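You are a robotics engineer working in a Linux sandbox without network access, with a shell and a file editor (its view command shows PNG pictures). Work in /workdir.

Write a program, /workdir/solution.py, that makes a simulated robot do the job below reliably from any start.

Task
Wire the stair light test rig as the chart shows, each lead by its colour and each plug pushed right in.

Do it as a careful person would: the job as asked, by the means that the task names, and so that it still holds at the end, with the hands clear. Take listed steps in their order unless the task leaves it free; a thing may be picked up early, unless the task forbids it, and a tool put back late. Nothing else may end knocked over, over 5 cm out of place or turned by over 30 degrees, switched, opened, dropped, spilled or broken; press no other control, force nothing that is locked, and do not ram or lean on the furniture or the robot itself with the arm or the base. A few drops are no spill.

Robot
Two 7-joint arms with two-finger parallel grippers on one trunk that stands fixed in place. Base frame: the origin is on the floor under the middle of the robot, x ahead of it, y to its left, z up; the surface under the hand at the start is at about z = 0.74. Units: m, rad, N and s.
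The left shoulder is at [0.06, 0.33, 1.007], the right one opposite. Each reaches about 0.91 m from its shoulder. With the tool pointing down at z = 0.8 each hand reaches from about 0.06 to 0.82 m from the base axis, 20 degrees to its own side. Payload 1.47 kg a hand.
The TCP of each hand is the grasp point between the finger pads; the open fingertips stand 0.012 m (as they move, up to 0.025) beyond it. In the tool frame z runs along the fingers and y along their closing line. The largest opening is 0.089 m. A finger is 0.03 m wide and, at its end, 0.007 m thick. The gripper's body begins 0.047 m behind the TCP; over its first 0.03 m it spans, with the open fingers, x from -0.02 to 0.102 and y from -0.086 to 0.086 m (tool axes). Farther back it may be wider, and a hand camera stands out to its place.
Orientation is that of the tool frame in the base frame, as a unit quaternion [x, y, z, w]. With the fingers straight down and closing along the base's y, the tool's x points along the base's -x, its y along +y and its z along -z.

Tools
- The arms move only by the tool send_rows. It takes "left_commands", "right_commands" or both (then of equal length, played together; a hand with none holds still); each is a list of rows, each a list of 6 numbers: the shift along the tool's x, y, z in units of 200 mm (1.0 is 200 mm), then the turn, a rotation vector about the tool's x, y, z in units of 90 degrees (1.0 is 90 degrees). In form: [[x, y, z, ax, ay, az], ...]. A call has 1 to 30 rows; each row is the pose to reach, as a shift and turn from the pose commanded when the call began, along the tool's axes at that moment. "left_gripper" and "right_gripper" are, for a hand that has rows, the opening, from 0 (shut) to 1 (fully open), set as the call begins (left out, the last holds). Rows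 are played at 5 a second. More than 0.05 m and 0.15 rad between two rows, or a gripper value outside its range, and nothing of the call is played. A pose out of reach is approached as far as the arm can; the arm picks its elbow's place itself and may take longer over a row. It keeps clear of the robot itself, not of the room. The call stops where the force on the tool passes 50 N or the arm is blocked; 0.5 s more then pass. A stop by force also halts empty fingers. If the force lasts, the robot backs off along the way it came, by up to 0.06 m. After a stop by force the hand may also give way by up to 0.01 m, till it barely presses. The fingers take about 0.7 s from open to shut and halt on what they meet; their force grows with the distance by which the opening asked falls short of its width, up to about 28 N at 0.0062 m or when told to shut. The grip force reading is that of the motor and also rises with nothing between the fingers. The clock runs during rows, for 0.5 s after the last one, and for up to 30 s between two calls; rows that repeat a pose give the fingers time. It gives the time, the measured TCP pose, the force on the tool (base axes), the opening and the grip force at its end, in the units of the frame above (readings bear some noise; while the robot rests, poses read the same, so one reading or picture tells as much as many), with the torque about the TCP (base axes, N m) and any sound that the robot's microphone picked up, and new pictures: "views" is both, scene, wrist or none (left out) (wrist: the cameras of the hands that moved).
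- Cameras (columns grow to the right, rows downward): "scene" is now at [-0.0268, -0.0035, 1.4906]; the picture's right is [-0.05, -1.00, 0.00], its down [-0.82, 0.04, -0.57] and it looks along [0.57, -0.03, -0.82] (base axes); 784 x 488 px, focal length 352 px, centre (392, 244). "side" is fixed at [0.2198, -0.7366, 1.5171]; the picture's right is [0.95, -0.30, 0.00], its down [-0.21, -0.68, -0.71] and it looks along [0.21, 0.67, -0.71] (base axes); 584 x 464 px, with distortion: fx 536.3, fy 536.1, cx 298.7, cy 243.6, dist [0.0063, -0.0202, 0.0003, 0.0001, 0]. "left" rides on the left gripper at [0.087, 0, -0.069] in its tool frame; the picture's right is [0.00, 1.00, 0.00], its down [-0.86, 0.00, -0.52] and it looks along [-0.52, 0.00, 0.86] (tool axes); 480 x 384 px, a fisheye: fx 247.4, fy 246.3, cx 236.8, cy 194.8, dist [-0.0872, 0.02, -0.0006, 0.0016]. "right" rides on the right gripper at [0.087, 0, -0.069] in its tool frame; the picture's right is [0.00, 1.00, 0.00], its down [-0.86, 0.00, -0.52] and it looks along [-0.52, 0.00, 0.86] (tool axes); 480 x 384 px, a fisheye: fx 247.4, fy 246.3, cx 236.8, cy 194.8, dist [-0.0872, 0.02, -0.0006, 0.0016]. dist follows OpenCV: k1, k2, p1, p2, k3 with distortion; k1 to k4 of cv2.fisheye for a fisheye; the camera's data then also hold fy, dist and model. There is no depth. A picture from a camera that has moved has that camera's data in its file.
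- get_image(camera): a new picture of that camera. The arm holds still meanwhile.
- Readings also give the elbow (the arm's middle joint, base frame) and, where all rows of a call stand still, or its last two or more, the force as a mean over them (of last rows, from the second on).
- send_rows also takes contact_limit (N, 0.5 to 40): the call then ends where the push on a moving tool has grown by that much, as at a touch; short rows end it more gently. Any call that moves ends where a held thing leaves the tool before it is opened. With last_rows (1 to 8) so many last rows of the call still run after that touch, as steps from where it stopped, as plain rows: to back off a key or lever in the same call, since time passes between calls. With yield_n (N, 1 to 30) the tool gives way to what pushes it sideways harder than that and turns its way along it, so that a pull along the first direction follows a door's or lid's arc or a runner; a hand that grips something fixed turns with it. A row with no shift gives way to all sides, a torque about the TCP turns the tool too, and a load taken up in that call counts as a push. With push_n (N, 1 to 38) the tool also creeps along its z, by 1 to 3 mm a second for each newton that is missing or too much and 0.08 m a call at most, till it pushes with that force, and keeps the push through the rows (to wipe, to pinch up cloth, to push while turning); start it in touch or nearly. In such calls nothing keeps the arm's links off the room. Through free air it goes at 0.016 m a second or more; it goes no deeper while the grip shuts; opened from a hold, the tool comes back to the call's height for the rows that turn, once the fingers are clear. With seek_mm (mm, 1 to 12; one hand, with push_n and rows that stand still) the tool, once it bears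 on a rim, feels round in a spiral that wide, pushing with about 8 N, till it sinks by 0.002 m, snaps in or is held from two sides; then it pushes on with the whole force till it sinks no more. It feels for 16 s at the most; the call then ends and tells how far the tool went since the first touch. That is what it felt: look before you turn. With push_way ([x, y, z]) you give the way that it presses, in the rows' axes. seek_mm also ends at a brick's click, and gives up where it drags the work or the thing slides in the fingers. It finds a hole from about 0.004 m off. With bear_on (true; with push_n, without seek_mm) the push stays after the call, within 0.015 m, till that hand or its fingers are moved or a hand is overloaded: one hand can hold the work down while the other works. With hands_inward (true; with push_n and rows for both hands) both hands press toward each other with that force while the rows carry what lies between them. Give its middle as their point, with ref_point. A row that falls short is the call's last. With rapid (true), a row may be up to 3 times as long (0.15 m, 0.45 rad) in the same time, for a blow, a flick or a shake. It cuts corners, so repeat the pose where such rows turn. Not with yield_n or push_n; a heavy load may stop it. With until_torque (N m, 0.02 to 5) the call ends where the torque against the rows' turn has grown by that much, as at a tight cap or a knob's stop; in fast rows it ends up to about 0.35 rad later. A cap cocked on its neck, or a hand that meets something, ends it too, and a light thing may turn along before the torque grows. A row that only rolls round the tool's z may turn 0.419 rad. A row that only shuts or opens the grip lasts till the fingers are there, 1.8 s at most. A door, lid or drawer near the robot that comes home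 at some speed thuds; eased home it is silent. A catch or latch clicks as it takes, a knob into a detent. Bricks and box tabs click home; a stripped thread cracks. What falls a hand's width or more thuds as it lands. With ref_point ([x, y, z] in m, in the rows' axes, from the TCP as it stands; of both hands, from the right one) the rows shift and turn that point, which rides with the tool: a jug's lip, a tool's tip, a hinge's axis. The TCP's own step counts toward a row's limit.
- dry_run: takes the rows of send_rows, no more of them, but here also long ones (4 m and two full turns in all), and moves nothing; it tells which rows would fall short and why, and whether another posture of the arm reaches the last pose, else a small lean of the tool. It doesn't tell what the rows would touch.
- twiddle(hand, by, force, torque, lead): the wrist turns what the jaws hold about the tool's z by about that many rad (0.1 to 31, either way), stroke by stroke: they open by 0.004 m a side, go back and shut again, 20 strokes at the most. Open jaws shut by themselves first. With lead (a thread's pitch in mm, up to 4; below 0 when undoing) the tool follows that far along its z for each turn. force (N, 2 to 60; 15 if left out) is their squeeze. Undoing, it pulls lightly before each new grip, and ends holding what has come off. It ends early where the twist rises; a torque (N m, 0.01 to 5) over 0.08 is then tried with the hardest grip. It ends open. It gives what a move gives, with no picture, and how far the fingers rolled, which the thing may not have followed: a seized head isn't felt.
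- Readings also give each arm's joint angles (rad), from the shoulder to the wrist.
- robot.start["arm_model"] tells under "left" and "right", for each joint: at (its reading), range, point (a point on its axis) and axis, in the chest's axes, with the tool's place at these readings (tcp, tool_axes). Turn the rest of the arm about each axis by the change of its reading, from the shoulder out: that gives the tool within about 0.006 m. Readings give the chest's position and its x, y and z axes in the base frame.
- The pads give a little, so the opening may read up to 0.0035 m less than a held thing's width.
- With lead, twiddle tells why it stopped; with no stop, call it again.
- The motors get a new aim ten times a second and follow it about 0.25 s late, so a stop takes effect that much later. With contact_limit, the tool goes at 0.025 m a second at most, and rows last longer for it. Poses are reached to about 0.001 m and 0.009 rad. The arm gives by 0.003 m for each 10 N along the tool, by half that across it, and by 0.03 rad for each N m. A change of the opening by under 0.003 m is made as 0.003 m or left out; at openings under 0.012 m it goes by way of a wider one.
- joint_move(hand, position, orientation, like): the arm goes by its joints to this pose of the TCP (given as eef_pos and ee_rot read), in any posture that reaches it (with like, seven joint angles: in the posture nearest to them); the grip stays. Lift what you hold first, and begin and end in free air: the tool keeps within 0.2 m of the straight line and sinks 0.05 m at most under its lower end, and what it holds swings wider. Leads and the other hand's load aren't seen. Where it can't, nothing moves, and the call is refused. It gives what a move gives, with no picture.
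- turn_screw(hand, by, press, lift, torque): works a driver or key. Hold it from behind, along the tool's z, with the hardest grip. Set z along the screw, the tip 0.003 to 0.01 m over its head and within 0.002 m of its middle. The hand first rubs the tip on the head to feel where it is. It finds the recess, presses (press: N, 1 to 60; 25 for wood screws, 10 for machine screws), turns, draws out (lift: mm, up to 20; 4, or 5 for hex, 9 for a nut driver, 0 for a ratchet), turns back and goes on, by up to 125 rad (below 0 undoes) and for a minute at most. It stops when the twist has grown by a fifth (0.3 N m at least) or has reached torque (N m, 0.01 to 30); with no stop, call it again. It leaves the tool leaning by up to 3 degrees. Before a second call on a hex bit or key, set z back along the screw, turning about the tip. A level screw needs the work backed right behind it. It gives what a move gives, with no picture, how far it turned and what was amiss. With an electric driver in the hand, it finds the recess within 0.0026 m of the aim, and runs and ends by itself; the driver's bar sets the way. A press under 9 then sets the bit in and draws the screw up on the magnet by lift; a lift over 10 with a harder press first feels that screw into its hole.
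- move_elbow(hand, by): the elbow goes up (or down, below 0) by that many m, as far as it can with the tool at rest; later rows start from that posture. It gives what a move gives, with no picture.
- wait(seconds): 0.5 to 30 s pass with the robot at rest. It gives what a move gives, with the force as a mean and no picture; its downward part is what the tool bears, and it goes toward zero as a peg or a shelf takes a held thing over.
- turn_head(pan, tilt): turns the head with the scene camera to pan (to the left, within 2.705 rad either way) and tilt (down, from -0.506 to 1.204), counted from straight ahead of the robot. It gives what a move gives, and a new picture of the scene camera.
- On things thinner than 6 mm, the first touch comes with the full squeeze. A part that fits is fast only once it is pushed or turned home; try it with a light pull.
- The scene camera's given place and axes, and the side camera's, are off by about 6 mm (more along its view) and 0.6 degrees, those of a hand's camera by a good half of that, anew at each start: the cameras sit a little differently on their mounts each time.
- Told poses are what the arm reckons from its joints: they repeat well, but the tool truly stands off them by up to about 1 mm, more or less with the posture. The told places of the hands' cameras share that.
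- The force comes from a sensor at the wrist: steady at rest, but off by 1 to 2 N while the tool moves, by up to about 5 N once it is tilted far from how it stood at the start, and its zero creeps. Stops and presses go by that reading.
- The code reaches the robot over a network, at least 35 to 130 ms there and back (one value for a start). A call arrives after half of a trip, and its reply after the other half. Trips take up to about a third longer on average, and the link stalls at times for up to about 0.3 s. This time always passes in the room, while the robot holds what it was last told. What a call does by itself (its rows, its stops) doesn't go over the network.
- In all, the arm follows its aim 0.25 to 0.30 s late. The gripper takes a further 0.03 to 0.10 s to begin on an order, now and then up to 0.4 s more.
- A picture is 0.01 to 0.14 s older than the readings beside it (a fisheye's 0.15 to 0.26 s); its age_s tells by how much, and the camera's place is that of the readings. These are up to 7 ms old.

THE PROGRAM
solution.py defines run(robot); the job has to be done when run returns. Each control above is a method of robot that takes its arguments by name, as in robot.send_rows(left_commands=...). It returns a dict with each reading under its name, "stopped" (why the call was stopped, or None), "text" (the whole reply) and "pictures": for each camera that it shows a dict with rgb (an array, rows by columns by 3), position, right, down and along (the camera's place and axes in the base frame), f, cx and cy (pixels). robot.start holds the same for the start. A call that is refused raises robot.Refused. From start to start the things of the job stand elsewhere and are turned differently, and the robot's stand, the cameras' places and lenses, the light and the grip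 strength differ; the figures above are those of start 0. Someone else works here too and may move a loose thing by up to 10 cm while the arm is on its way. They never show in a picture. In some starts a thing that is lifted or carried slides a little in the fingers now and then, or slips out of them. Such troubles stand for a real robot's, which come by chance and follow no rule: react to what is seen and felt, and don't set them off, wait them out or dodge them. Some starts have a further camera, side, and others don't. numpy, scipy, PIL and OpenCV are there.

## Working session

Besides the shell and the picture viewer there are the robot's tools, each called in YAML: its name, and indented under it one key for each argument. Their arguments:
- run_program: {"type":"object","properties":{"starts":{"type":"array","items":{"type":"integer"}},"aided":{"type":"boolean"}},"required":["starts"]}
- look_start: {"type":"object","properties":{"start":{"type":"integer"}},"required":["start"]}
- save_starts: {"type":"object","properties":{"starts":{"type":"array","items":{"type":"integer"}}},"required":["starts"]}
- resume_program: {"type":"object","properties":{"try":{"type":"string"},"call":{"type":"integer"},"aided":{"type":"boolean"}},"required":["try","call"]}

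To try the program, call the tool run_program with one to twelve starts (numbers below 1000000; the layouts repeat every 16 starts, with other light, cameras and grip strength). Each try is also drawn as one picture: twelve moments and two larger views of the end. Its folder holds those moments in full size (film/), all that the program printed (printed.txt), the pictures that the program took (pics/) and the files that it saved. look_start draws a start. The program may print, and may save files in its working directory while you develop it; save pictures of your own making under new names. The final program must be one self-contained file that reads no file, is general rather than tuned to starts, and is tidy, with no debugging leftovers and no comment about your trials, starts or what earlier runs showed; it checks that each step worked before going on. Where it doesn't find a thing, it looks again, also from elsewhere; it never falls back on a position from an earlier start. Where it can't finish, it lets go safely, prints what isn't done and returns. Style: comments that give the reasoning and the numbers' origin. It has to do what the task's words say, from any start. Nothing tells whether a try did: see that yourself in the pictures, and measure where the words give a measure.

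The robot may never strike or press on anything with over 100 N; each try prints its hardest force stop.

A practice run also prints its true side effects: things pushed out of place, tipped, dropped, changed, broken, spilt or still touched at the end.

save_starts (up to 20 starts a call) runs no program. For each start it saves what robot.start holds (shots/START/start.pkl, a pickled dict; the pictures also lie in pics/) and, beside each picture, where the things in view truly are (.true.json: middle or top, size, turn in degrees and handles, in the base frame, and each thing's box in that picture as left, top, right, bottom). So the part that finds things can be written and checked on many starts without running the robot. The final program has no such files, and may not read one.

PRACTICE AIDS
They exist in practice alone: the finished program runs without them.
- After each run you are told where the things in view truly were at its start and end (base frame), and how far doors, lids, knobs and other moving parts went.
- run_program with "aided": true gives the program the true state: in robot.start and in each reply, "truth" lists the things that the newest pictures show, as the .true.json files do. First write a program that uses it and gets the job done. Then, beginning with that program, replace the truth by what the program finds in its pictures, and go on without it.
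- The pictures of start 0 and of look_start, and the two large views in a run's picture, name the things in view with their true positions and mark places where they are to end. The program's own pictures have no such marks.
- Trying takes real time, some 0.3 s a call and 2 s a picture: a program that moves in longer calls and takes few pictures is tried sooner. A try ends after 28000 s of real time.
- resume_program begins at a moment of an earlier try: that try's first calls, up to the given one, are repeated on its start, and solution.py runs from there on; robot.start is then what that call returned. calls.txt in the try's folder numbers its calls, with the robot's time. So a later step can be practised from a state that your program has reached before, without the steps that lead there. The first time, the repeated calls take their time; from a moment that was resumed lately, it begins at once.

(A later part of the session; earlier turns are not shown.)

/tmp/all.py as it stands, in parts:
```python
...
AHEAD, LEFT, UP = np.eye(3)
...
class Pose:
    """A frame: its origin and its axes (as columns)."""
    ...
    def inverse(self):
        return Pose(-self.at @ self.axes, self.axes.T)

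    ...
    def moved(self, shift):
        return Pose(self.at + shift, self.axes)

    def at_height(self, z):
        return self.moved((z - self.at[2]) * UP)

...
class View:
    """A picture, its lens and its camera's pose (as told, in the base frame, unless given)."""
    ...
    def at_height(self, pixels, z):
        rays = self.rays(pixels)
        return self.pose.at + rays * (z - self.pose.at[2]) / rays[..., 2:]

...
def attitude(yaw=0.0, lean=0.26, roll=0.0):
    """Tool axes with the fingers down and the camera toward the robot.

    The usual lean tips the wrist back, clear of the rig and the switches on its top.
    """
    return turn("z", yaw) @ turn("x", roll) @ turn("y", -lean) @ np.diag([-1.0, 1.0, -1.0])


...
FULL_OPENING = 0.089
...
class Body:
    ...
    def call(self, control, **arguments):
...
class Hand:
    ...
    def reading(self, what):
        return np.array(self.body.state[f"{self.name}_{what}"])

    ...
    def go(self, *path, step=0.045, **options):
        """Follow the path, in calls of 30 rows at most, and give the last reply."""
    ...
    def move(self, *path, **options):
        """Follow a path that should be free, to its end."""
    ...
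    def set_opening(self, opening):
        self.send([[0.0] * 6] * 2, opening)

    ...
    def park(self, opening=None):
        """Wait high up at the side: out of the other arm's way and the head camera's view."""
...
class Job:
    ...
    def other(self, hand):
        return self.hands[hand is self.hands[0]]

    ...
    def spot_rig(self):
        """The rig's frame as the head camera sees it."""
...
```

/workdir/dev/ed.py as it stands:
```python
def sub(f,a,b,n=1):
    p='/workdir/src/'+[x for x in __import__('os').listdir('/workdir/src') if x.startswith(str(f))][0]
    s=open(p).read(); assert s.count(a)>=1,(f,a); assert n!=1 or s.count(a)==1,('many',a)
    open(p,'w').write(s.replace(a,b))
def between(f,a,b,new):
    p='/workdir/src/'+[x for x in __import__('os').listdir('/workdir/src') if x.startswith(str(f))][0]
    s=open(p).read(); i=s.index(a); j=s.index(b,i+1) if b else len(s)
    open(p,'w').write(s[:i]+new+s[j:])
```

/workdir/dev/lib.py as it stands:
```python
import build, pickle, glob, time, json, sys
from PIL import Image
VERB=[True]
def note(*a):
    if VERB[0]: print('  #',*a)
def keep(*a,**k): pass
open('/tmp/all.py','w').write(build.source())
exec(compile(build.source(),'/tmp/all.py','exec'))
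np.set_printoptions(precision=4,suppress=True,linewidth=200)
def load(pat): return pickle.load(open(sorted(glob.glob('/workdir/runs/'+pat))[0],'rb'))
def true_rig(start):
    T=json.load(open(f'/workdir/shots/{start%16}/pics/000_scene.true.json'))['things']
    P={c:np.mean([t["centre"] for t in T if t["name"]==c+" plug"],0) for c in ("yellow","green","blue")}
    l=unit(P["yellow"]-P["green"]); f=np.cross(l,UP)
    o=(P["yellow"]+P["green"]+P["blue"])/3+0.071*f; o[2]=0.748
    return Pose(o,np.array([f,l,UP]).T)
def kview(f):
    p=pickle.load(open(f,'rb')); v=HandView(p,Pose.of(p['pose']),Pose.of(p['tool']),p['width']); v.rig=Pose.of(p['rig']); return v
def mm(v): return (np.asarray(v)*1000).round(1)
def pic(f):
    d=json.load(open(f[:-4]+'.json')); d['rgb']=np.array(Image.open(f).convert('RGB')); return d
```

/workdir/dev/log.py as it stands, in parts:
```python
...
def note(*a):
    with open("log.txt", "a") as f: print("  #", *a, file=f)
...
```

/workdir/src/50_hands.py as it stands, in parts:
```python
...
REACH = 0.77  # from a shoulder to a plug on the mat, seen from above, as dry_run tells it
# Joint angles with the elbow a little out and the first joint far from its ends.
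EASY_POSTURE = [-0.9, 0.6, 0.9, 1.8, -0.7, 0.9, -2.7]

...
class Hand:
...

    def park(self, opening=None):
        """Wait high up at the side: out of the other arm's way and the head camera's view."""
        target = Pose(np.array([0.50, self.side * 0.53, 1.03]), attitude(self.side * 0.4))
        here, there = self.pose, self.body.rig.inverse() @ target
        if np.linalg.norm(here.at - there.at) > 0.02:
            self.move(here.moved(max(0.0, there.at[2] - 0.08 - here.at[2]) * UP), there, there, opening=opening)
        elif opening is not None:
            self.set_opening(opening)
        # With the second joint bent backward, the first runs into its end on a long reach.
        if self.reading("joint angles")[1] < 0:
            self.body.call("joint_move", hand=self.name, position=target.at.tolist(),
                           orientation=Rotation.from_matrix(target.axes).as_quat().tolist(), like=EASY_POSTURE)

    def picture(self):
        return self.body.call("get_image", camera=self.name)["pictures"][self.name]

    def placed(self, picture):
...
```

View /workdir/v/a.png

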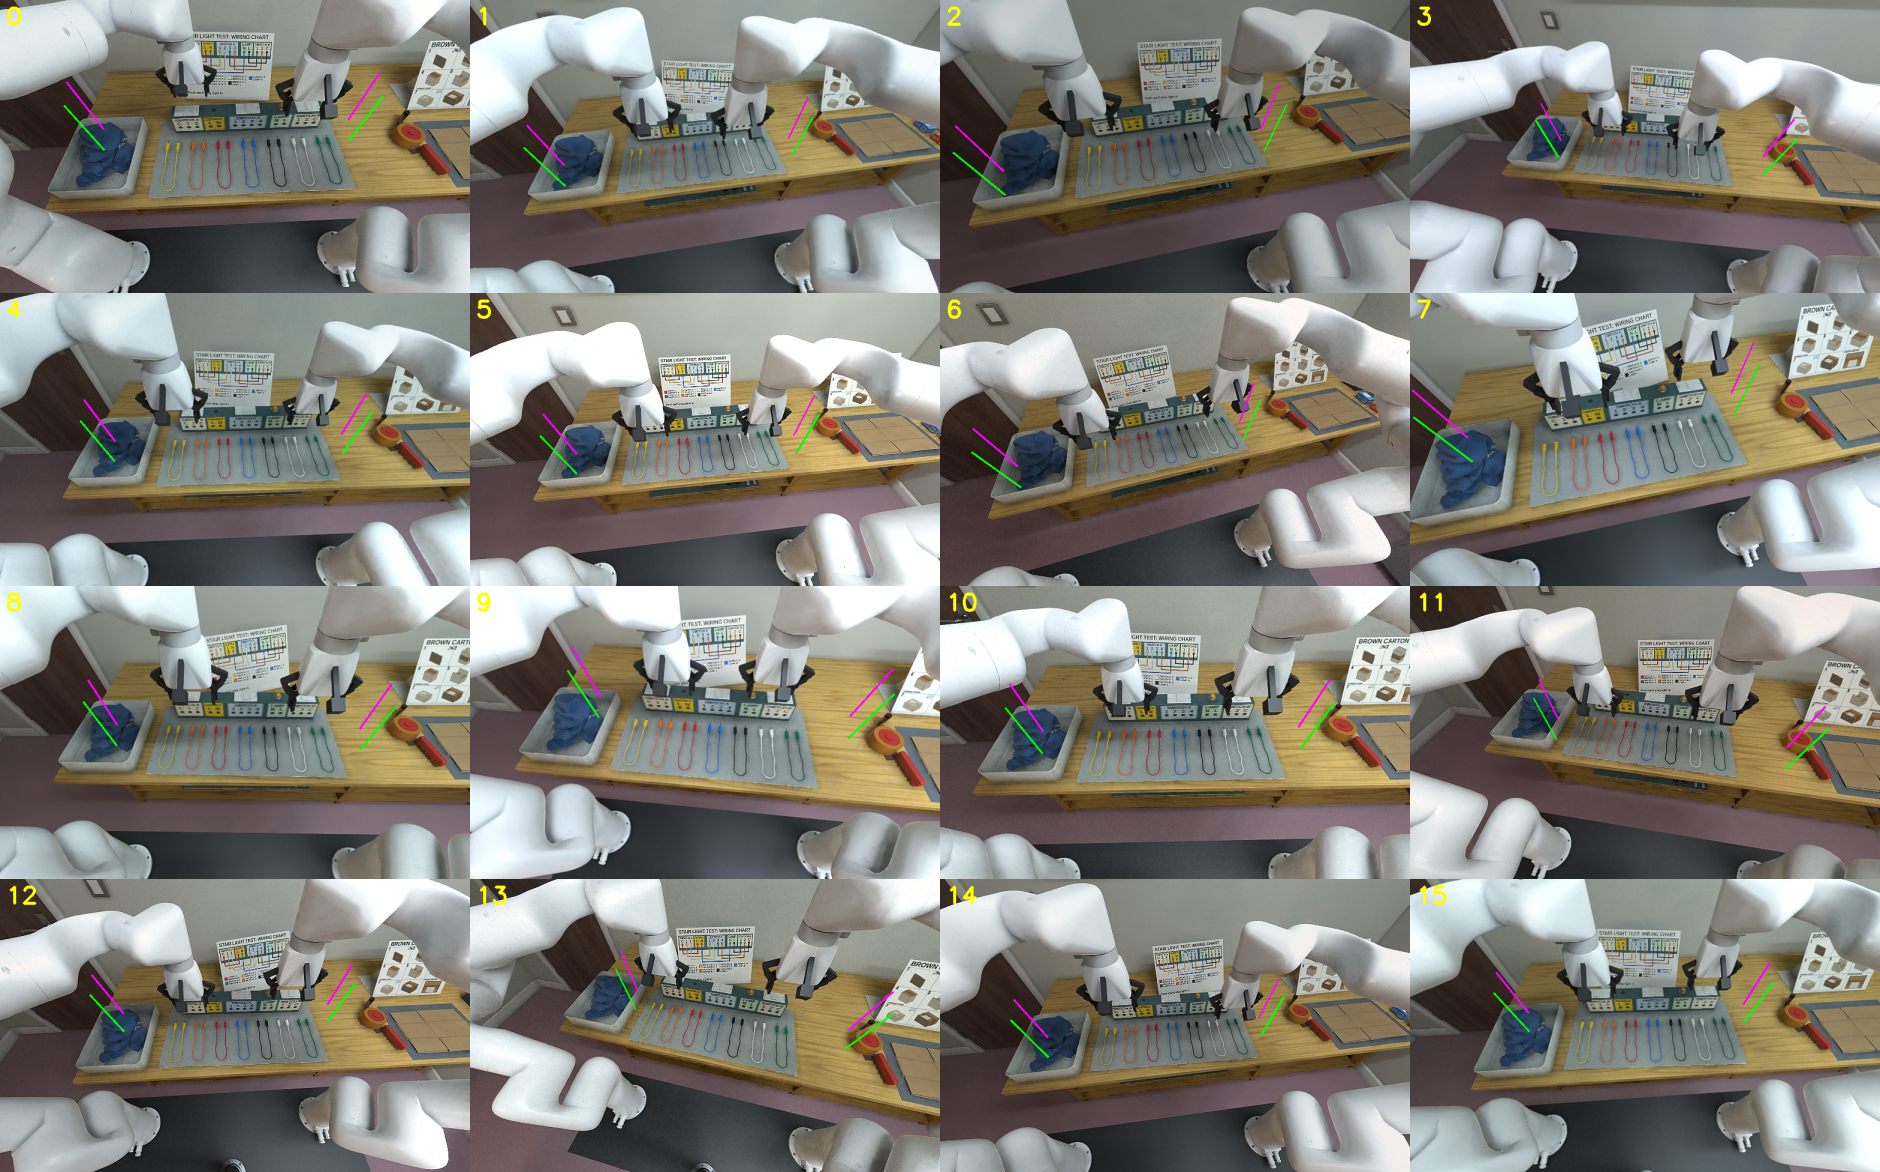

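```bash
cd /workdir/dev; cat ed.py build.py log.py x1.py res.py; python3 - <<'E'
from lib import *
v=View(pic('/workdir/shots/13/pics/000_scene.png'))
print(v.at_height(np.array([[398/470*784,141/293*488]]),0.745))
E
```

```text
def sub(f,a,b,n=1):
    p='/workdir/src/'+[x for x in __import__('os').listdir('/workdir/src') if x.startswith(str(f))][0]
    s=open(p).read(); assert s.count(a)>=1,(f,a); assert n!=1 or s.count(a)==1,('many',a)
    open(p,'w').write(s.replace(a,b))
def between(f,a,b,new):
    p='/workdir/src/'+[x for x in __import__('os').listdir('/workdir/src') if x.startswith(str(f))][0]
    s=open(p).read(); i=s.index(a); j=s.index(b,i+1) if b else len(s)
    open(p,'w').write(s[:i]+new+s[j:])
import glob,sys
def source(dev=True, extra=''):
    out=[]
    for f in sorted(glob.glob('/workdir/src/[0-9]*.py')):
        for l in open(f):
            if l.rstrip().endswith('#DEV') and not dev: continue
            out.append(l)
    return ''.join(out)+extra
if __name__=='__main__':
    dev=sys.argv[1]!='final'
    extra=''.join(open('/workdir/dev/'+f).read() for f in sys.argv[1:]) if dev else ''
    open('/workdir/solution.py','w').write(source(dev,extra))


import pickle as _pk, time as _time, re as _re, sys as _sys
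_T0 = _time.time(); _N = [0, 0, 0.0]
np.set_printoptions(precision=4, suppress=True, linewidth=250)
def note(*a):
    with open("log.txt", "a") as f: print("  #", *a, file=f)
def mm(v): return (np.asarray(v) * 1000).round(1)
def _caller():
    f = _sys._getframe(2); names = []
    while f and len(names) < 6:
        if f.f_code.co_name not in ("call", "send", "move", "picture", "look", "<module>", "run", "go"): names.append(f.f_code.co_name)
        f = f.f_back
    return "<".join(names[:2])
def log_call(body, control, args, reply):
    _N[0] += 1
    if "time" in reply: _N[2] = reply["time"]
    s = f"c{_N[0]} t={_N[2]:.1f} w={_time.time()-_T0:.0f} {_caller()} {control if control!='send_rows' else ''}"
    for h in ("left", "right"):
        if h + "_commands" in args or args.get("hand") == h:
            P = body.rig.inverse() @ Pose(np.array(reply[h + "_eef_pos"]), Rotation.from_quat(reply[h + "_ee_rot"]).as_matrix())
            s += f" {h[0].upper()} n={len(args.get(h+'_commands',[]))} at={mm(P.at)} r={Rotation.from_matrix(P.axes@attitude().T).as_rotvec().round(3)} F={reply[h+'_force']} T={reply[h+'_wrist_torque']} w={reply[h+'_width']*1000:.1f} g={reply[h+'_grip_force']} q={np.round(reply[h+'_joint angles'],1)}"
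    extra = [l for l in reply["text"].split("\n") if not _re.match(r"(stops so far|\w+ joints allow|time|left_|right_|chest|head |picture|left:|right:|scene:|side:)", l) and l.strip()]
    with open("log.txt", "a") as f: print(_re.sub(r"\[ +", "[", _re.sub(r" +", " ", s)), {k: v for k, v in args.items() if "commands" not in k and "gripper" not in k and k not in ("camera", "push_way")} or "", reply.get("stopped") or "", " | ".join(extra)[:400] if control != "get_image" else "", file=f)
def keep(hand, view):
    _N[1] += 1
    _pk.dump(dict(view.picture, pose=view.pose.numbers(), tool=view.tool.numbers(), rig=hand.body.rig.numbers(), width=float(hand.reading("width")), truth=hand.body.state.get("truth")), open(f"k{_N[0]:03d}_{hand.name[0]}_{_caller().split('<')[0]}.pkl", "wb"))
def true_plugs(body, colour):
    return [mm(body.rig.inward(np.array(t["centre"]))) for t in body.state.get("truth") or [] if t["name"] == colour + " plug"]
def stash(job):
    _pk.dump(dict(labels=job.labels, mounts=[h.mount.numbers() for h in job.hands], rig=job.body.rig.numbers()), open("stash.pkl", "wb"))

def run(robot):
    job = restore(robot, '009_start57', 147, (-54,-254,290,160,254), (254,))
    job.press_home(job.idx(254))
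    job.check_socket(job.look(job.hands[0])[0], job.idx(254))
    note(true_plugs(job.body,'yellow'))

import glob as _g
def restore(robot, run, k, filled, unsnapped=()):
    job = Job(robot)
    s = _pk.load(open(f'/workdir/runs/{run}/stash.pkl','rb'))
    job.labels = s['labels']
    for h, m in zip(job.hands, s['mounts']): h.mount = Pose.of(m)
    job.body.rig = Pose.of(_pk.load(open(_g.glob(f'/workdir/runs/{run}/k{k:03d}*')[0],'rb'))['rig'])
    job.head_error = Pose(np.zeros(3), np.eye(3))
    job.chart = "red yellow white red blue yellow white green orange blue black green orange black".split()
    idx = lambda y: int(abs(SOCKET_Y*1000-y).argmin())
    job.filled = {idx(y) for y in filled}; job.home = job.filled - {idx(y) for y in unsnapped}
    L=dict(yellow=(346,302),orange=(238,194),red=(130,86),blue=(22,-22),black=(-86,-130),white=(-194,-238),green=(-302,-346))
    job.laid_out = {c:[job.body.rig @ plug_pose([-.074,y/1000,.007,0,0]) for y in v] for c,v in L.items()}
    job.loose = {c:list(v)[:2-sum(job.chart[i]==c for i in job.filled)] for c,v in job.laid_out.items()}
    job.idx = idx
    return job
[[ 0.7034 -0.6774  0.745 ]]
```

```bash
cd /workdir/dev; cat > e.py <<'E'
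from ed import *
sub(50,'''# Joint angles with the elbow a little out and the first joint far from its ends.
EASY_POSTURE = [-0.9, 0.6, 0.9, 1.8, -0.7, 0.9, -2.7]''','''# Joint angles with the elbow turned out, as they read while the arm works at the rig.
EASY_POSTURE = [-1.2, 0.8, 1.2, 1.8, -0.8, 1.3, -2.5]''')
between(50,'    def park(self','    def picture','''    def park(self, opening=None):
        """Wait high up at the side: out of the other arm's way and the head camera's view."""
        # Nearer than 0.55 m to its shoulder the upper arm comes upright and may tip over to
        # the other side, where the first, third and last joints run into their ends.
        target = Pose(np.array([0.63, self.side * 0.48, 1.05]), attitude(self.side * 0.3, lean=0))
        here, there = self.pose, self.body.rig.inverse() @ target
        if np.linalg.norm(here.at - there.at) > 0.02:
            self.move(here.moved(max(0.0, there.at[2] - 0.1 - here.at[2]) * UP), there, there, opening=opening)
        elif opening is not None:
            self.set_opening(opening)
        # The third joint turns the elbow out, and it wanders from move to move.
        if abs(self.reading("joint angles")[2] - EASY_POSTURE[2]) > 0.5:
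            self.body.call("joint_move", hand=self.name, position=target.at.tolist(),
                           orientation=Rotation.from_matrix(target.axes).as_quat().tolist(), like=EASY_POSTURE)

''')
E
python3 e.py; cat > x2.py <<'E'

def run(robot):
    job=Job(robot)
    job.body.rig=job.spot_rig()
    hand=job.hands[int(job.body.rig.at[1]<-0.1)]; s=hand.side
    if job.body.rig.at[0]>0.65: hand=job.other(hand); s=hand.side
    def to(x,y,z,lean=0.26,yaw=0):
        p=Pose(np.array([x,s*y,z])/1000,attitude(s*yaw,lean)); hand.go(p,p)
    to(-50,80,160,.08); to(-50,240,160,.08); hand.park()
    to(-130,20,160,.08); to(-130,180,160,.08); to(-130,340,160,.08); to(-87,130,115); hand.park()
    to(33,87,200,.35,-.35); hand.park()
    to(-87,250,115); to(-87,194,115); to(-54,-54,100); to(-87,300,115); to(-87,238,115); to(-54,-254,100); hand.park()
    to(-87,406,115); to(-87,346,115); to(-54,18,100); to(-87,406,115); to(-87,346,115); to(-54,18,100); hand.park()
E
python3 build.py log.py x2.py
```

```text
(no output)
```

run_program:
  starts: [6,9,11,13]
  aided: true

```text
start 6: the program ran to its end; ended at 82 s after 32 calls; force stops 0; side effects: none; picture: runs/014_start6/film.png
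truly, at the start (base frame, m): red lead middle [0.526, -0.022, 0.751]; red plug middle [0.644, 0.0, 0.755], turned 90.0 degrees; red plug middle [0.644, -0.044, 0.755], turned 90.0 degrees; yellow lead middle [0.526, 0.194, 0.751]; yellow plug middle [0.644, 0.216, 0.755], turned 90.0 degrees; yellow plug middle [0.644, 0.172, 0.755], turned 90.0 degrees; white lead middle [0.525, -0.346, 0.751]; white plug middle [0.644, -0.324, 0.755], turned 90.0 degrees; white plug middle [0.644, -0.368, 0.755], turned 90.0 degrees; blue lead middle [0.525, -0.13, 0.751]; blue plug middle [0.644, -0.108, 0.755], turned 90.0 degrees; blue plug middle [0.644, -0.152, 0.755], turned 90.0 degrees; green lead middle [0.526, -0.454, 0.751]; green plug middle [0.644, -0.432, 0.755], turned 90.0 degrees; green plug middle [0.644, -0.476, 0.755], turned 90.0 degrees; orange lead middle [0.526, 0.086, 0.751]
truly, at the end (base frame, m): red lead middle [0.526, -0.022, 0.751]; red plug middle [0.644, 0.0, 0.755], turned 90.0 degrees; red plug middle [0.644, -0.044, 0.755], turned 90.0 degrees; yellow lead middle [0.526, 0.194, 0.751]; yellow plug middle [0.644, 0.216, 0.755], turned 90.0 degrees; yellow plug middle [0.644, 0.172, 0.755], turned 90.0 degrees; white lead middle [0.525, -0.346, 0.751]; white plug middle [0.644, -0.324, 0.755], turned 90.0 degrees; white plug middle [0.644, -0.368, 0.755], turned 90.0 degrees; blue lead middle [0.525, -0.13, 0.751]; blue plug middle [0.644, -0.108, 0.755], turned 90.0 degrees; blue plug middle [0.644, -0.152, 0.755], turned 90.0 degrees; green lead middle [0.526, -0.454, 0.751]; green plug middle [0.644, -0.432, 0.755], turned 90.0 degrees; green plug middle [0.644, -0.476, 0.755], turned 90.0 degrees; orange lead middle [0.526, 0.086,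 0.751]

start 9: the program crashed; ended at 4 s after 2 calls; force stops 0; side effects: none; picture: runs/014_start9/film.png
truly, at the start (base frame, m): red lead middle [0.376, 0.128, 0.751]; red plug middle [0.494, 0.15, 0.755], turned 90.0 degrees; red plug middle [0.494, 0.106, 0.755], turned 90.0 degrees; yellow lead middle [0.376, 0.344, 0.751]; yellow plug middle [0.494, 0.366, 0.755], turned 90.0 degrees; yellow plug middle [0.494, 0.322, 0.755], turned 90.0 degrees; white lead middle [0.375, -0.196, 0.751]; white plug middle [0.494, -0.174, 0.755], turned 90.0 degrees; white plug middle [0.494, -0.218, 0.755], turned 90.0 degrees; blue lead middle [0.375, 0.02, 0.751]; blue plug middle [0.494, 0.042, 0.755], turned 90.0 degrees; blue plug middle [0.494, -0.002, 0.755], turned 90.0 degrees; green lead middle [0.375, -0.304, 0.751]; green plug middle [0.494, -0.282, 0.755], turned 90.0 degrees; green plug middle [0.494, -0.326, 0.755], turned 90.0 degrees; orange lead middle [0.376, 0.236, 0.751]
truly, at the end (base frame, m): red lead middle [0.376, 0.128, 0.751]; red plug middle [0.494, 0.15, 0.755], turned 90.0 degrees; red plug middle [0.494, 0.106, 0.755], turned 90.0 degrees; yellow lead middle [0.376, 0.344, 0.751]; yellow plug middle [0.494, 0.366, 0.755], turned 90.0 degrees; yellow plug middle [0.494, 0.322, 0.755], turned 90.0 degrees; white lead middle [0.375, -0.196, 0.751]; white plug middle [0.494, -0.174, 0.755], turned 90.0 degrees; white plug middle [0.494, -0.218, 0.755], turned 90.0 degrees; blue lead middle [0.375, 0.02, 0.751]; blue plug middle [0.494, 0.042, 0.755], turned 90.0 degrees; blue plug middle [0.494, -0.002, 0.755], turned 90.0 degrees; green lead middle [0.375, -0.304, 0.751]; green plug middle [0.494, -0.282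, 0.755], turned 90.0 degrees; green plug middle [0.494, -0.326, 0.755], turned 90.0 degrees; orange lead middle [0.376, 0.236, 0.751]
Traceback (most recent call last):
  File "solution.py", line 687, in call
    reply = getattr(self.robot, control)(**arguments)
Refused: it found no way there; nothing moved

The above exception was the direct cause of the following exception:

Traceback (most recent call last):
  File "solution.py", line 1369, in run
    job.body.rig=job.spot_rig()
                 ~~~~~~~~~~~~^^
  File "solution.py", line 959, in spot_rig
    hand.park(FULL_OPENING)
    ~~~~~~~~~^^^^^^^^^^^^^^
  File "solution.py", line 798, in park
    self.body.call("joint_move", hand=self.name, position=target.at.tolist(),
    ~~~~~~~~~~~~~~^^^^^^^^^^^^^^^^^^^^^^^^^^^^^^^^^^^^^^^^^^^^^^^^^^^^^^^^^^^
  File "solution.py", line 689, in call
    raise Trouble(f"{control} was refused: {refusal}") from refusal
<run_path>.Trouble: joint_move was refused: it found no way there; nothing moved

start 11: the program ran to its end; ended at 77 s after 30 calls; force stops 0; side effects: none; picture: runs/014_start11/film.png
truly, at the start (base frame, m): red lead middle [0.526, 0.178, 0.751]; red plug middle [0.644, 0.2, 0.755], turned 90.0 degrees; red plug middle [0.644, 0.156, 0.755], turned 90.0 degrees; yellow lead middle [0.526, 0.394, 0.751]; yellow plug middle [0.644, 0.416, 0.755], turned 90.0 degrees; yellow plug middle [0.644, 0.372, 0.755], turned 90.0 degrees; white lead middle [0.525, -0.146, 0.751]; white plug middle [0.644, -0.124, 0.755], turned 90.0 degrees; white plug middle [0.644, -0.168, 0.755], turned 90.0 degrees; blue lead middle [0.525, 0.07, 0.751]; blue plug middle [0.644, 0.092, 0.755], turned 90.0 degrees; blue plug middle [0.644, 0.048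, 0.755], turned 90.0 degrees; green lead middle [0.525, -0.254, 0.751]; green plug middle [0.644, -0.232, 0.755], turned 90.0 degrees; green plug middle [0.644, -0.276, 0.755], turned 90.0 degrees; orange lead middle [0.526, 0.286, 0.751]
truly, at the end (base frame, m): red lead middle [0.526, 0.178, 0.751]; red plug middle [0.644, 0.2, 0.755], turned 90.0 degrees; red plug middle [0.644, 0.156, 0.755], turned 90.0 degrees; yellow lead middle [0.526, 0.394, 0.751]; yellow plug middle [0.644, 0.416, 0.755], turned 90.0 degrees; yellow plug middle [0.644, 0.372, 0.755], turned 90.0 degrees; white lead middle [0.525, -0.146, 0.751]; white plug middle [0.644, -0.124, 0.755], turned 90.0 degrees; white plug middle [0.644, -0.168, 0.755], turned 90.0 degrees; blue lead middle [0.525, 0.07, 0.751]; blue plug middle [0.644, 0.092, 0.755], turned 90.0 degrees; blue plug middle [0.644, 0.048, 0.755], turned 90.0 degrees; green lead middle [0.525, -0.254, 0.751]; green plug middle [0.644, -0.232, 0.755], turned 90.0 degrees; green plug middle [0.644, -0.276, 0.755], turned 90.0 degrees; orange lead middle [0.526, 0.286, 0.751]

start 13: the program ran to its end; ended at 67 s after 29 calls; force stops 0; side effects: none; picture: runs/014_start13/film.png
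truly, at the start (base frame, m): red lead middle [0.419, 0.187, 0.751]; red plug middle [0.537, 0.21, 0.755], turned 90.0 degrees; red plug middle [0.537, 0.166, 0.755], turned 90.0 degrees; yellow lead middle [0.419, 0.404, 0.751]; yellow plug middle [0.537, 0.426, 0.755], turned 90.0 degrees; yellow plug middle [0.537, 0.382, 0.755], turned 90.0 degrees; white lead middle [0.419, -0.136, 0.751]; white plug middle [0.537, -0.114, 0.755], turned 90.0 degrees; white plug middle [0.537, -0.158, 0.755], turned 90.0 degrees; blue lead middle [0.419, 0.08, 0.751]; blue plug middle [0.537, 0.102, 0.755], turned 90.0 degrees; blue plug middle [0.537, 0.058, 0.755], turned 90.0 degrees; green lead middle [0.419, -0.244, 0.751]; green plug middle [0.537, -0.222, 0.755], turned 90.0 degrees; green plug middle [0.537, -0.266, 0.755], turned 90.0 degrees; orange lead middle [0.419, 0.296, 0.751]
truly, at the end (base frame, m): red lead middle [0.419, 0.187, 0.751]; red plug middle [0.537, 0.21, 0.755], turned 90.0 degrees; red plug middle [0.537, 0.166, 0.755], turned 90.0 degrees; yellow lead middle [0.419, 0.404, 0.751]; yellow plug middle [0.537, 0.426, 0.755], turned 90.0 degrees; yellow plug middle [0.537, 0.382, 0.755], turned 90.0 degrees; white lead middle [0.419, -0.136, 0.751]; white plug middle [0.537, -0.114, 0.755], turned 90.0 degrees; white plug middle [0.537, -0.158, 0.755], turned 90.0 degrees; blue lead middle [0.419, 0.08, 0.751]; blue plug middle [0.537, 0.102, 0.755], turned 90.0 degrees; blue plug middle [0.537, 0.058, 0.755], turned 90.0 degrees; green lead middle [0.419, -0.244, 0.751]; green plug middle [0.537, -0.222, 0.755], turned 90.0 degrees; green plug middle [0.537, -0.266, 0.755], turned 90.0 degrees; orange lead middle [0.419, 0.296, 0.751]
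```

```bash
cd /workdir; for s in 6 9 11 13; do echo == $s; grep -v "#\|get_image" runs/014_start$s/log.txt | sed -E 's/ w=[0-9]+ / /; s/ r=.* q=/ q=/; s/ n=[0-9]+//; s/\{.*\}//; s/<[a-z_]+//' | cut -c1-140; done
```

```text
== 6
c1 t=3.3 park L at=[629.7 479.9 1050.5] q=[-0.4 0.4 0.2 1.3 -0.1 1.5 -3.1]   
c2 t=5.5 park joint_move L at=[630.3 480.5 1049.8] q=[-1. 0.9 1.5 1.2 -0.9 1.7 -2.6]   
c3 t=8.9 park R at=[630.1 -480. 1050. ] q=[2.1 -0.7 -1.8 1.2 -0.7 1.6 -2.7]   
c4 t=13.7 park joint_move R at=[630.1 -479.6 1048.9] q=[-1. 0.9 1.5 1.2 -0.9 1.7 -2.6]   
c6 t=18.8 to L at=[-52.5 80.8 159.9] q=[0.4 1.2 0.7 0.4 -0.7 1.6 -2.5]   
c7 t=20.6 to L at=[-50.2 241.6 160.1] q=[-0.2 0.8 0.9 1.3 -0.7 1.2 -2.4]   
c8 t=23.5 park L at=[-97.9 610.8 301.3] q=[-0.9 0.5 0.9 1.3 -0.4 1.5 -2.9]   
c9 t=27.1 to L at=[-129.9 18.4 160. ] q=[0.4 1. 0.8 0.9 -0.7 1.4 -2.2]   
c10 t=28.8 to L at=[-129.6 181.1 160.6] q=[-0.2 0.7 0.9 1.6 -0.6 1.1 -2.3]   
c11 t=30.6 to L at=[-129.8 339.9 159.3] q=[-0.7 0.5 1. 1.9 -0.5 1. -2.5]   
c12 t=32.3 to L at=[-87.9 129.3 114.1] q=[-0. 0.8 0.8 1.5 -0.8 1. -2.1]   
c13 t=35.9 park L at=[-96.2 613. 302.6] q=[-0.8 0.5 0.9 1.2 -0.4 1.5 -2.9]   
c14 t=40.1 to L at=[27.4 104.2 204.4] q=[0.4 1.2 0.7 0.4 -0.8 1.3 -2.9]   left hand out of reach, approached as far as the arm can: row 13 (
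c15 t=44.4 park L at=[-96.7 610.2 301.5] q=[-0.8 0.5 0.8 1.3 -0.4 1.5 -2.9]   
c16 t=47.3 to L at=[-86.2 250. 114.9] q=[-0.3 0.6 0.8 1.8 -0.7 0.8 -2.3]   
c17 t=48.7 to L at=[-86.7 193.6 114.3] q=[-0.1 0.7 0.7 1.7 -0.8 0.8 -2.2]   
c18 t=51.1 to L at=[-59.9 -3.7 102.4] q=[0.6 1.4 0.6 0.3 -0.8 1.3 -2.3]   left hand out of reach, approached as far as the arm can: row 5 (r
c19 t=53.8 to L at=[-87.7 299.8 115.5] q=[-0.4 0.6 0.8 1.9 -0.7 0.7 -2.4]   
c20 t=55.8 to L at=[-86.8 238.1 114.7] q=[-0.3 0.6 0.8 1.8 -0.8 0.8 -2.3]   
c21 t=57.9 to L at=[-71.7 -16.8 106.4] q=[0.6 1.3 0.6 0.3 -0.7 1.3 -2.3]   left hand out of reach, approached as far as the arm can: row 6 (
c22 t=59.0 park L at=[-73.2 -15.1 128. ] q=[0.6 1.3 0.5 0.4 -0.7 1.3 -2.3]   left hand out of reach, approached as far as the arm can: row 1
c23 t=62.7 park L at=[-96.4 612.7 301.7] q=[-0.6 0.4 0.5 1.3 -0.2 1.5 -3. ]   
c24 t=64.6 park joint_move L at=[-97.1 612.1 301.4] q=[-1. 0.9 1.5 1.2 -0.9 1.7 -2.6]   
c25 t=67.0 to L at=[-86.4 405.9 115.1] q=[-1. 1. 1.4 1.9 -1.3 1.1 -2.3]   
c26 t=68.3 to L at=[-87. 346.2 114.7] q=[-0.9 1. 1.4 1.9 -1.3 1.1 -2.2]   
c27 t=70.8 to L at=[-53. 18.6 100.8] q=[0.3 1.3 1.1 0.7 -1.3 1.4 -2.2]   
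c28 t=73.5 to L at=[-86.8 405.5 114.2] q=[-1. 1. 1.4 1.9 -1.3 1.1 -2.3]   
c29 t=74.7 to L at=[-86.8 346.1 115.6] q=[-0.9 1. 1.4 1.9 -1.3 1.1 -2.2]   
c30 t=77.2 to L at=[-54. 18.3 100.3] q=[0.3 1.3 1.1 0.7 -1.3 1.3 -2.2]   
c31 t=78.8 park L at=[-54.8 19.2 167.2] q=[0.5 1.3 1.1 0.4 -1.2 1.5 -2.3]   left hand out of reach, approached as far as the arm can: row 3 
c32 t=82.3 park L at=[-97.9 611. 302.5] q=[-1. 0.8 1.4 1.2 -0.8 1.7 -2.7]   
== 9
c1 t=3.8 park L at=[629.9 480.4 1049.6] q=[-0.4 0.4 0.2 1.3 -0.1 1.5 -3.1]   
== 11
c1 t=2.8 park L at=[630.5 480. 1049.7] q=[2.1 -0.7 -1.9 1.2 -0.7 1.6 -2.7]   
c2 t=7.7 park joint_move L at=[630.1 480.4 1050.2] q=[-1. 0.9 1.5 1.2 -0.9 1.7 -2.6]   
c3 t=11.1 park R at=[629.3 -480.6 1050. ] q=[-0.4 0.4 0.2 1.3 -0.1 1.5 -3.1]   
c4 t=13.5 park joint_move R at=[629.8 -480.5 1050.3] q=[-1. 0.9 1.5 1.2 -0.9 1.7 -2.6]   
c6 t=17.7 to R at=[-50.7 -79.4 161.3] q=[0. 1.1 1.2 1. -1.1 1.5 -2.3]   
c7 t=19.3 to R at=[-49.6 -240. 160.9] q=[-0.5 1. 1.3 1.4 -1. 1.4 -2.3]   
c8 t=21.9 park R at=[-91.6 -561.9 301.9] q=[-1. 0.9 1.5 1.2 -0.9 1.7 -2.7]   
c9 t=25.4 to R at=[-130.9 -18.9 159.8] q=[-0. 1. 1.2 1.2 -1. 1.4 -2. ]   
c10 t=27.8 to R at=[-129.4 -180.6 158.9] q=[-0.6 0.9 1.4 1.7 -1. 1.3 -2.1]   
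c11 t=29.4 to R at=[-130.8 -340.1 159.9] q=[-1. 0.9 1.5 1.9 -1. 1.3 -2.4]   
c12 t=31.3 to R at=[-86.5 -129.4 115.5] q=[-0.4 1. 1.2 1.6 -1.2 1.1 -2. ]   
c13 t=34.6 park R at=[-92.9 -562.1 301.5] q=[-1. 0.9 1.5 1.2 -0.9 1.7 -2.7]   
c14 t=37.8 to R at=[33.5 -86. 199.3] q=[0. 1.2 1.2 0.8 -1.2 1.3 -2.7]   
c15 t=41.3 park R at=[-92.2 -562.3 302.6] q=[-1. 0.9 1.5 1.2 -0.9 1.7 -2.7]   
c16 t=43.9 to R at=[-86.8 -249.4 114.9] q=[-0.8 1. 1.3 1.8 -1.2 1.1 -2.1]   
c17 t=45.1 to R at=[-86.6 -194.5 114.6] q=[-0.6 1. 1.3 1.8 -1.2 1.1 -2.1]   
c18 t=47.2 to R at=[-54.9 54.6 99.2] q=[0.5 1.4 1.1 0.5 -1.2 1.4 -2.2]   
c19 t=49.9 to R at=[-86.7 -300.5 115.3] q=[-0.9 1. 1.4 1.9 -1.2 1.1 -2.2]   
c20 t=51.1 to R at=[-86.7 -237.7 115.3] q=[-0.7 0.9 1.3 1.8 -1.2 1.1 -2.1]   
c21 t=54.1 to R at=[-65.2 70. 105.9] q=[0.6 1.4 1. 0.4 -1.2 1.4 -2.2]   right hand out of reach, approached as far as the arm can: row 7 (ro
c22 t=55.7 park R at=[-66.2 67.5 138.9] q=[0.6 1.3 1. 0.4 -1.2 1.4 -2.2]   right hand out of reach, approached as far as the arm can: row 2 
c23 t=59.5 park R at=[-91.2 -561.1 301.8] q=[-1. 0.8 1.4 1.2 -0.8 1.7 -2.7]   
c24 t=62.3 to R at=[-87.5 -406.1 113.4] q=[-1.1 0.9 1.4 1.9 -1.2 1. -2.4]   
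c25 t=63.5 to R at=[-88.4 -345.9 115.6] q=[-1. 0.9 1.4 1.9 -1.2 1. -2.3]   
c26 t=66.1 to R at=[-54.3 -17.6 99.5] q=[0.1 1.2 1.1 1.1 -1.2 1.3 -2.1]   
c27 t=69.5 to R at=[-85.7 -405.4 114. ] q=[-1.1 0.9 1.4 1.9 -1.2 1. -2.4]   
c28 t=70.8 to R at=[-86.8 -345.9 115.4] q=[-1. 0.9 1.4 1.9 -1.2 1. -2.3]   
c29 t=73.4 to R at=[-53.6 -18.4 98.7] q=[0.1 1.2 1.1 1.1 -1.2 1.3 -2.1]   
c30 t=77.4 park R at=[-91.7 -561.5 300.8] q=[-1. 0.9 1.5 1.2 -0.9 1.7 -2.6]   
== 13
c1 t=2.6 park L at=[630. 480.2 1049.2] q=[2.1 -0.8 -1.8 1.2 -0.8 1.7 -2.7]   
c2 t=7.4 park joint_move L at=[630.4 479.9 1050.1] q=[-1. 0.9 1.5 1.2 -0.9 1.7 -2.6]   
c3 t=10.8 park R at=[629.7 -480.9 1050.3] q=[-0.4 0.4 0.2 1.3 -0.1 1.5 -3.1]   
c4 t=13.1 park joint_move R at=[629.5 -480.4 1050.1] q=[-1. 0.9 1.5 1.2 -0.9 1.7 -2.6]   
c6 t=15.7 to L at=[-49.7 80.2 159.3] q=[-0.9 0.9 1.5 1.9 -1. 1.3 -2.2]   
c7 t=17.5 to L at=[-50.5 240.5 159.4] q=[-1.3 0.9 1.6 2. -1. 1.3 -2.5]   
c8 t=19.5 park L at=[15.7 391.6 302.1] q=[-1. 0.9 1.5 1.2 -0.9 1.7 -2.6]   
c9 t=22.3 to L at=[-129.9 19.9 160.1] q=[-0.9 0.8 1.6 2.1 -0.9 1.2 -2. ]   
c10 t=24.0 to L at=[-130.5 180. 160.2] q=[-1.4 0.9 1.8 2.3 -1. 1.2 -2.3]   
c11 t=25.6 to L at=[-130. 340.3 160. ] q=[-1.8 1. 1.8 2.3 -1.1 1.3 -2.6]   
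c12 t=27.6 to L at=[-86.9 129.8 113.6] q=[-1.2 0.9 1.6 2.3 -1.3 1. -2.1]   
c13 t=30.3 park L at=[15.2 392.9 302.6] q=[-1. 0.9 1.5 1.2 -0.9 1.8 -2.6]   
c14 t=32.8 to L at=[33.3 85.8 200.7] q=[-0.9 1. 1.6 1.8 -1.2 1.1 -2.6]   
c15 t=35.4 park L at=[16.5 393.1 301.7] q=[-1. 0.9 1.5 1.2 -0.9 1.8 -2.6]   
c16 t=37.4 to L at=[-87.2 249.9 114.5] q=[-1.5 1. 1.6 2.3 -1.3 1.1 -2.3]   
c17 t=38.6 to L at=[-86.2 194.6 114.8] q=[-1.4 1. 1.6 2.3 -1.3 1. -2.2]   
c18 t=40.7 to L at=[-54.7 -54.1 99.6] q=[-0.5 1. 1.4 1.9 -1.3 1.1 -1.8]   
c19 t=43.1 to L at=[-86.1 300.5 114.7] q=[-1.6 1. 1.6 2.3 -1.3 1. -2.4]   
c20 t=44.3 to L at=[-86.7 237.5 115.5] q=[-1.5 1. 1.6 2.3 -1.3 1. -2.3]   
c21 t=47.3 to L at=[-55.7 -254.1 99.5] q=[0.2 1.2 1.2 1.2 -1.3 1.3 -1.8]   
c22 t=51.9 park L at=[15.5 393.1 302.1] q=[-1. 0.9 1.6 1.2 -0.9 1.8 -2.6]   
c23 t=53.7 to L at=[-87.8 406.2 115.7] q=[-1.8 1.2 1.6 2.2 -1.3 1.2 -2.7]   
c24 t=54.9 to L at=[-86.9 345.5 115.2] q=[-1.7 1.2 1.7 2.3 -1.4 1.2 -2.5]   
c25 t=57.4 to L at=[-53.9 17.9 100.3] q=[-0.7 1.1 1.5 2. -1.4 1.2 -1.9]   
c26 t=60.2 to L at=[-86.5 406.9 113.1] q=[-1.8 1.2 1.6 2.2 -1.4 1.2 -2.7]   
c27 t=61.4 to L at=[-87.8 345.1 115.7] q=[-1.7 1.2 1.7 2.3 -1.4 1.1 -2.5]   
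c28 t=63.8 to L at=[-52.8 17.8 100. ] q=[-0.7 1.1 1.5 2. -1.4 1.2 -1.9]   
c29 t=67.0 park L at=[15. 393.8 301.3] q=[-1. 1. 1.6 1.2 -1. 1.8 -2.6]   
```

```bash
cd /workdir/dev; cat > e.py <<'E'
from ed import *
sub(50,'''# Joint angles with the elbow turned out, as they read while the arm works at the rig.
EASY_POSTURE = [-1.2, 0.8, 1.2, 1.8, -0.8, 1.3, -2.5]''','''# The joint angles of a parked arm whose elbow is turned out by 40 degrees.
EASY_POSTURE = [-1.0, 0.7, 1.2, 1.2, -0.65, 1.6, -2.75]''')
E
python3 e.py; cat > x2.py <<'E'

def run(robot):
    job=Job(robot)
    for k in range(2):
      for hand in job.hands:
        for i in range(2):
            try: hand.park(FULL_OPENING)
            except Trouble as t: note(hand.name,t)
    job.body.call('move_elbow',hand='left',by=0.03)
    note(job.hands[0].reading('elbow'))
    job.body.call('move_elbow',hand='left',by=-0.06)
    note(job.hands[0].reading('elbow'),job.hands[1].reading('elbow'))
    note(job.spot_rig())
E
python3 build.py log.py x2.py
```

```text
(no output)
```

run_program:
  starts: [9,0,7,12]
  aided: true

```text
start 9: the program ran to its end; ended at 22 s after 15 calls; force stops 0; side effects: none; picture: runs/015_start9/film.png
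truly, at the start (base frame, m): red lead middle [0.376, 0.128, 0.751]; red plug middle [0.494, 0.15, 0.755], turned 90.0 degrees; red plug middle [0.494, 0.106, 0.755], turned 90.0 degrees; yellow lead middle [0.376, 0.344, 0.751]; yellow plug middle [0.494, 0.366, 0.755], turned 90.0 degrees; yellow plug middle [0.494, 0.322, 0.755], turned 90.0 degrees; white lead middle [0.375, -0.196, 0.751]; white plug middle [0.494, -0.174, 0.755], turned 90.0 degrees; white plug middle [0.494, -0.218, 0.755], turned 90.0 degrees; blue lead middle [0.375, 0.02, 0.751]; blue plug middle [0.494, 0.042, 0.755], turned 90.0 degrees; blue plug middle [0.494, -0.002, 0.755], turned 90.0 degrees; green lead middle [0.375, -0.304, 0.751]; green plug middle [0.494, -0.282, 0.755], turned 90.0 degrees; green plug middle [0.494, -0.326, 0.755], turned 90.0 degrees; orange lead middle [0.376, 0.236, 0.751]
truly, at the end (base frame, m): red lead middle [0.376, 0.128, 0.751]; red plug middle [0.494, 0.15, 0.755], turned 90.0 degrees; red plug middle [0.494, 0.106, 0.755], turned 90.0 degrees; yellow lead middle [0.376, 0.344, 0.751]; yellow plug middle [0.494, 0.366, 0.755], turned 90.0 degrees; yellow plug middle [0.494, 0.322, 0.755], turned 90.0 degrees; white lead middle [0.375, -0.196, 0.751]; white plug middle [0.494, -0.174, 0.755], turned 90.0 degrees; white plug middle [0.494, -0.218, 0.755], turned 90.0 degrees; blue lead middle [0.375, 0.02, 0.751]; blue plug middle [0.494, 0.042, 0.755], turned 90.0 degrees; blue plug middle [0.494, -0.002, 0.755], turned 90.0 degrees; green lead middle [0.375, -0.304, 0.751]; green plug middle [0.494, -0.282, 0.755], turned 90.0 degrees; green plug middle [0.494, -0.326, 0.755], turned 90.0 degrees; orange lead middle [0.376, 0.236, 0.751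]

start 0: the program ran to its end; ended at 25 s after 15 calls; force stops 0; side effects: none; picture: runs/015_start0/film.png
truly, at the start (base frame, m): red lead middle [0.376, 0.028, 0.751]; red plug middle [0.494, 0.05, 0.755], turned 90.0 degrees; red plug middle [0.494, 0.006, 0.755], turned 90.0 degrees; yellow lead middle [0.376, 0.244, 0.751]; yellow plug middle [0.494, 0.266, 0.755], turned 90.0 degrees; yellow plug middle [0.494, 0.222, 0.755], turned 90.0 degrees; white lead middle [0.375, -0.296, 0.751]; white plug middle [0.494, -0.274, 0.755], turned 90.0 degrees; white plug middle [0.494, -0.318, 0.755], turned 90.0 degrees; blue lead middle [0.375, -0.08, 0.751]; blue plug middle [0.494, -0.058, 0.755], turned 90.0 degrees; blue plug middle [0.494, -0.102, 0.755], turned 90.0 degrees; green lead middle [0.375, -0.404, 0.751]; green plug middle [0.494, -0.382, 0.755], turned 90.0 degrees; green plug middle [0.494, -0.426, 0.755], turned 90.0 degrees; orange lead middle [0.376, 0.136, 0.751]
truly, at the end (base frame, m): red lead middle [0.376, 0.028, 0.751]; red plug middle [0.494, 0.05, 0.755], turned 90.0 degrees; red plug middle [0.494, 0.006, 0.755], turned 90.0 degrees; yellow lead middle [0.376, 0.244, 0.751]; yellow plug middle [0.494, 0.266, 0.755], turned 90.0 degrees; yellow plug middle [0.494, 0.222, 0.755], turned 90.0 degrees; white lead middle [0.375, -0.296, 0.751]; white plug middle [0.494, -0.274, 0.755], turned 90.0 degrees; white plug middle [0.494, -0.318, 0.755], turned 90.0 degrees; blue lead middle [0.375, -0.08, 0.751]; blue plug middle [0.494, -0.058, 0.755], turned 90.0 degrees; blue plug middle [0.494, -0.102, 0.755], turned 90.0 degrees; green lead middle [0.375, -0.404, 0.751]; green plug middle [0.494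, -0.382, 0.755], turned 90.0 degrees; green plug middle [0.494, -0.426, 0.755], turned 90.0 degrees; orange lead middle [0.376, 0.136, 0.751]

start 7: the program ran to its end; ended at 25 s after 15 calls; force stops 0; side effects: none; picture: runs/015_start7/film.png
truly, at the start (base frame, m): red lead middle [0.381, 0.03, 0.751]; red plug middle [0.5, 0.052, 0.755], turned 90.0 degrees; red plug middle [0.5, 0.008, 0.755], turned 90.0 degrees; yellow lead middle [0.381, 0.246, 0.751]; yellow plug middle [0.499, 0.268, 0.755], turned 90.0 degrees; yellow plug middle [0.499, 0.224, 0.755], turned 90.0 degrees; white lead middle [0.382, -0.294, 0.751]; white plug middle [0.501, -0.272, 0.755], turned 90.0 degrees; white plug middle [0.501, -0.316, 0.755], turned 90.0 degrees; blue lead middle [0.382, -0.078, 0.751]; blue plug middle [0.5, -0.056, 0.755], turned 90.0 degrees; blue plug middle [0.5, -0.1, 0.755], turned 90.0 degrees; green lead middle [0.383, -0.402, 0.751]; green plug middle [0.501, -0.38, 0.755], turned 90.0 degrees; green plug middle [0.502, -0.424, 0.755], turned 90.0 degrees; orange lead middle [0.381, 0.138, 0.751]
truly, at the end (base frame, m): red lead middle [0.381, 0.03, 0.751]; red plug middle [0.5, 0.052, 0.755], turned 90.0 degrees; red plug middle [0.5, 0.008, 0.755], turned 90.0 degrees; yellow lead middle [0.381, 0.246, 0.751]; yellow plug middle [0.499, 0.268, 0.755], turned 90.0 degrees; yellow plug middle [0.499, 0.224, 0.755], turned 90.0 degrees; white lead middle [0.382, -0.294, 0.751]; white plug middle [0.501, -0.272, 0.755], turned 90.0 degrees; white plug middle [0.501, -0.316, 0.755], turned 90.0 degrees; blue lead middle [0.382, -0.078, 0.751]; blue plug middle [0.5, -0.056, 0.755], turned 90.0 degrees; blue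 plug middle [0.5, -0.1, 0.755], turned 90.0 degrees; green lead middle [0.383, -0.402, 0.751]; green plug middle [0.501, -0.38, 0.755], turned 90.0 degrees; green plug middle [0.502, -0.424, 0.755], turned 90.0 degrees; orange lead middle [0.381, 0.138, 0.751]

start 12: the program ran to its end; ended at 24 s after 15 calls; force stops 0; side effects: none; picture: runs/015_start12/film.png
truly, at the start (base frame, m): red lead middle [0.388, 0.033, 0.751]; red plug middle [0.507, 0.053, 0.755], turned 89.0 degrees; red plug middle [0.506, 0.009, 0.755], turned 89.0 degrees; yellow lead middle [0.393, 0.249, 0.751]; yellow plug middle [0.511, 0.269, 0.755], turned 89.0 degrees; yellow plug middle [0.51, 0.225, 0.755], turned 89.0 degrees; white lead middle [0.382, -0.291, 0.751]; white plug middle [0.501, -0.271, 0.755], turned 89.0 degrees; white plug middle [0.5, -0.315, 0.755], turned 89.0 degrees; blue lead middle [0.386, -0.075, 0.751]; blue plug middle [0.505, -0.055, 0.755], turned 89.0 degrees; blue plug middle [0.504, -0.099, 0.755], turned 89.0 degrees; green lead middle [0.38, -0.399, 0.751]; green plug middle [0.499, -0.379, 0.755], turned 89.0 degrees; green plug middle [0.498, -0.423, 0.755], turned 89.0 degrees; orange lead middle [0.391, 0.141, 0.751]
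truly, at the end (base frame, m): red lead middle [0.388, 0.033, 0.751]; red plug middle [0.507, 0.053, 0.755], turned 89.0 degrees; red plug middle [0.506, 0.009, 0.755], turned 89.0 degrees; yellow lead middle [0.393, 0.249, 0.751]; yellow plug middle [0.511, 0.269, 0.755], turned 89.0 degrees; yellow plug middle [0.51, 0.225, 0.755], turned 89.0 degrees; white lead middle [0.382, -0.291, 0.751]; white plug middle [0.501, -0.271, 0.755], turned 89.0 degrees; white plug middle [0.5, -0.315, 0.755], turned 89.0 degrees; blue lead middle [0.386, -0.075, 0.751]; blue plug middle [0.505, -0.055, 0.755], turned 89.0 degrees; blue plug middle [0.504, -0.099, 0.755], turned 89.0 degrees; green lead middle [0.38, -0.399, 0.751]; green plug middle [0.499, -0.379, 0.755], turned 89.0 degrees; green plug middle [0.498, -0.423, 0.755], turned 89.0 degrees; orange lead middle [0.391, 0.141, 0.751]
```

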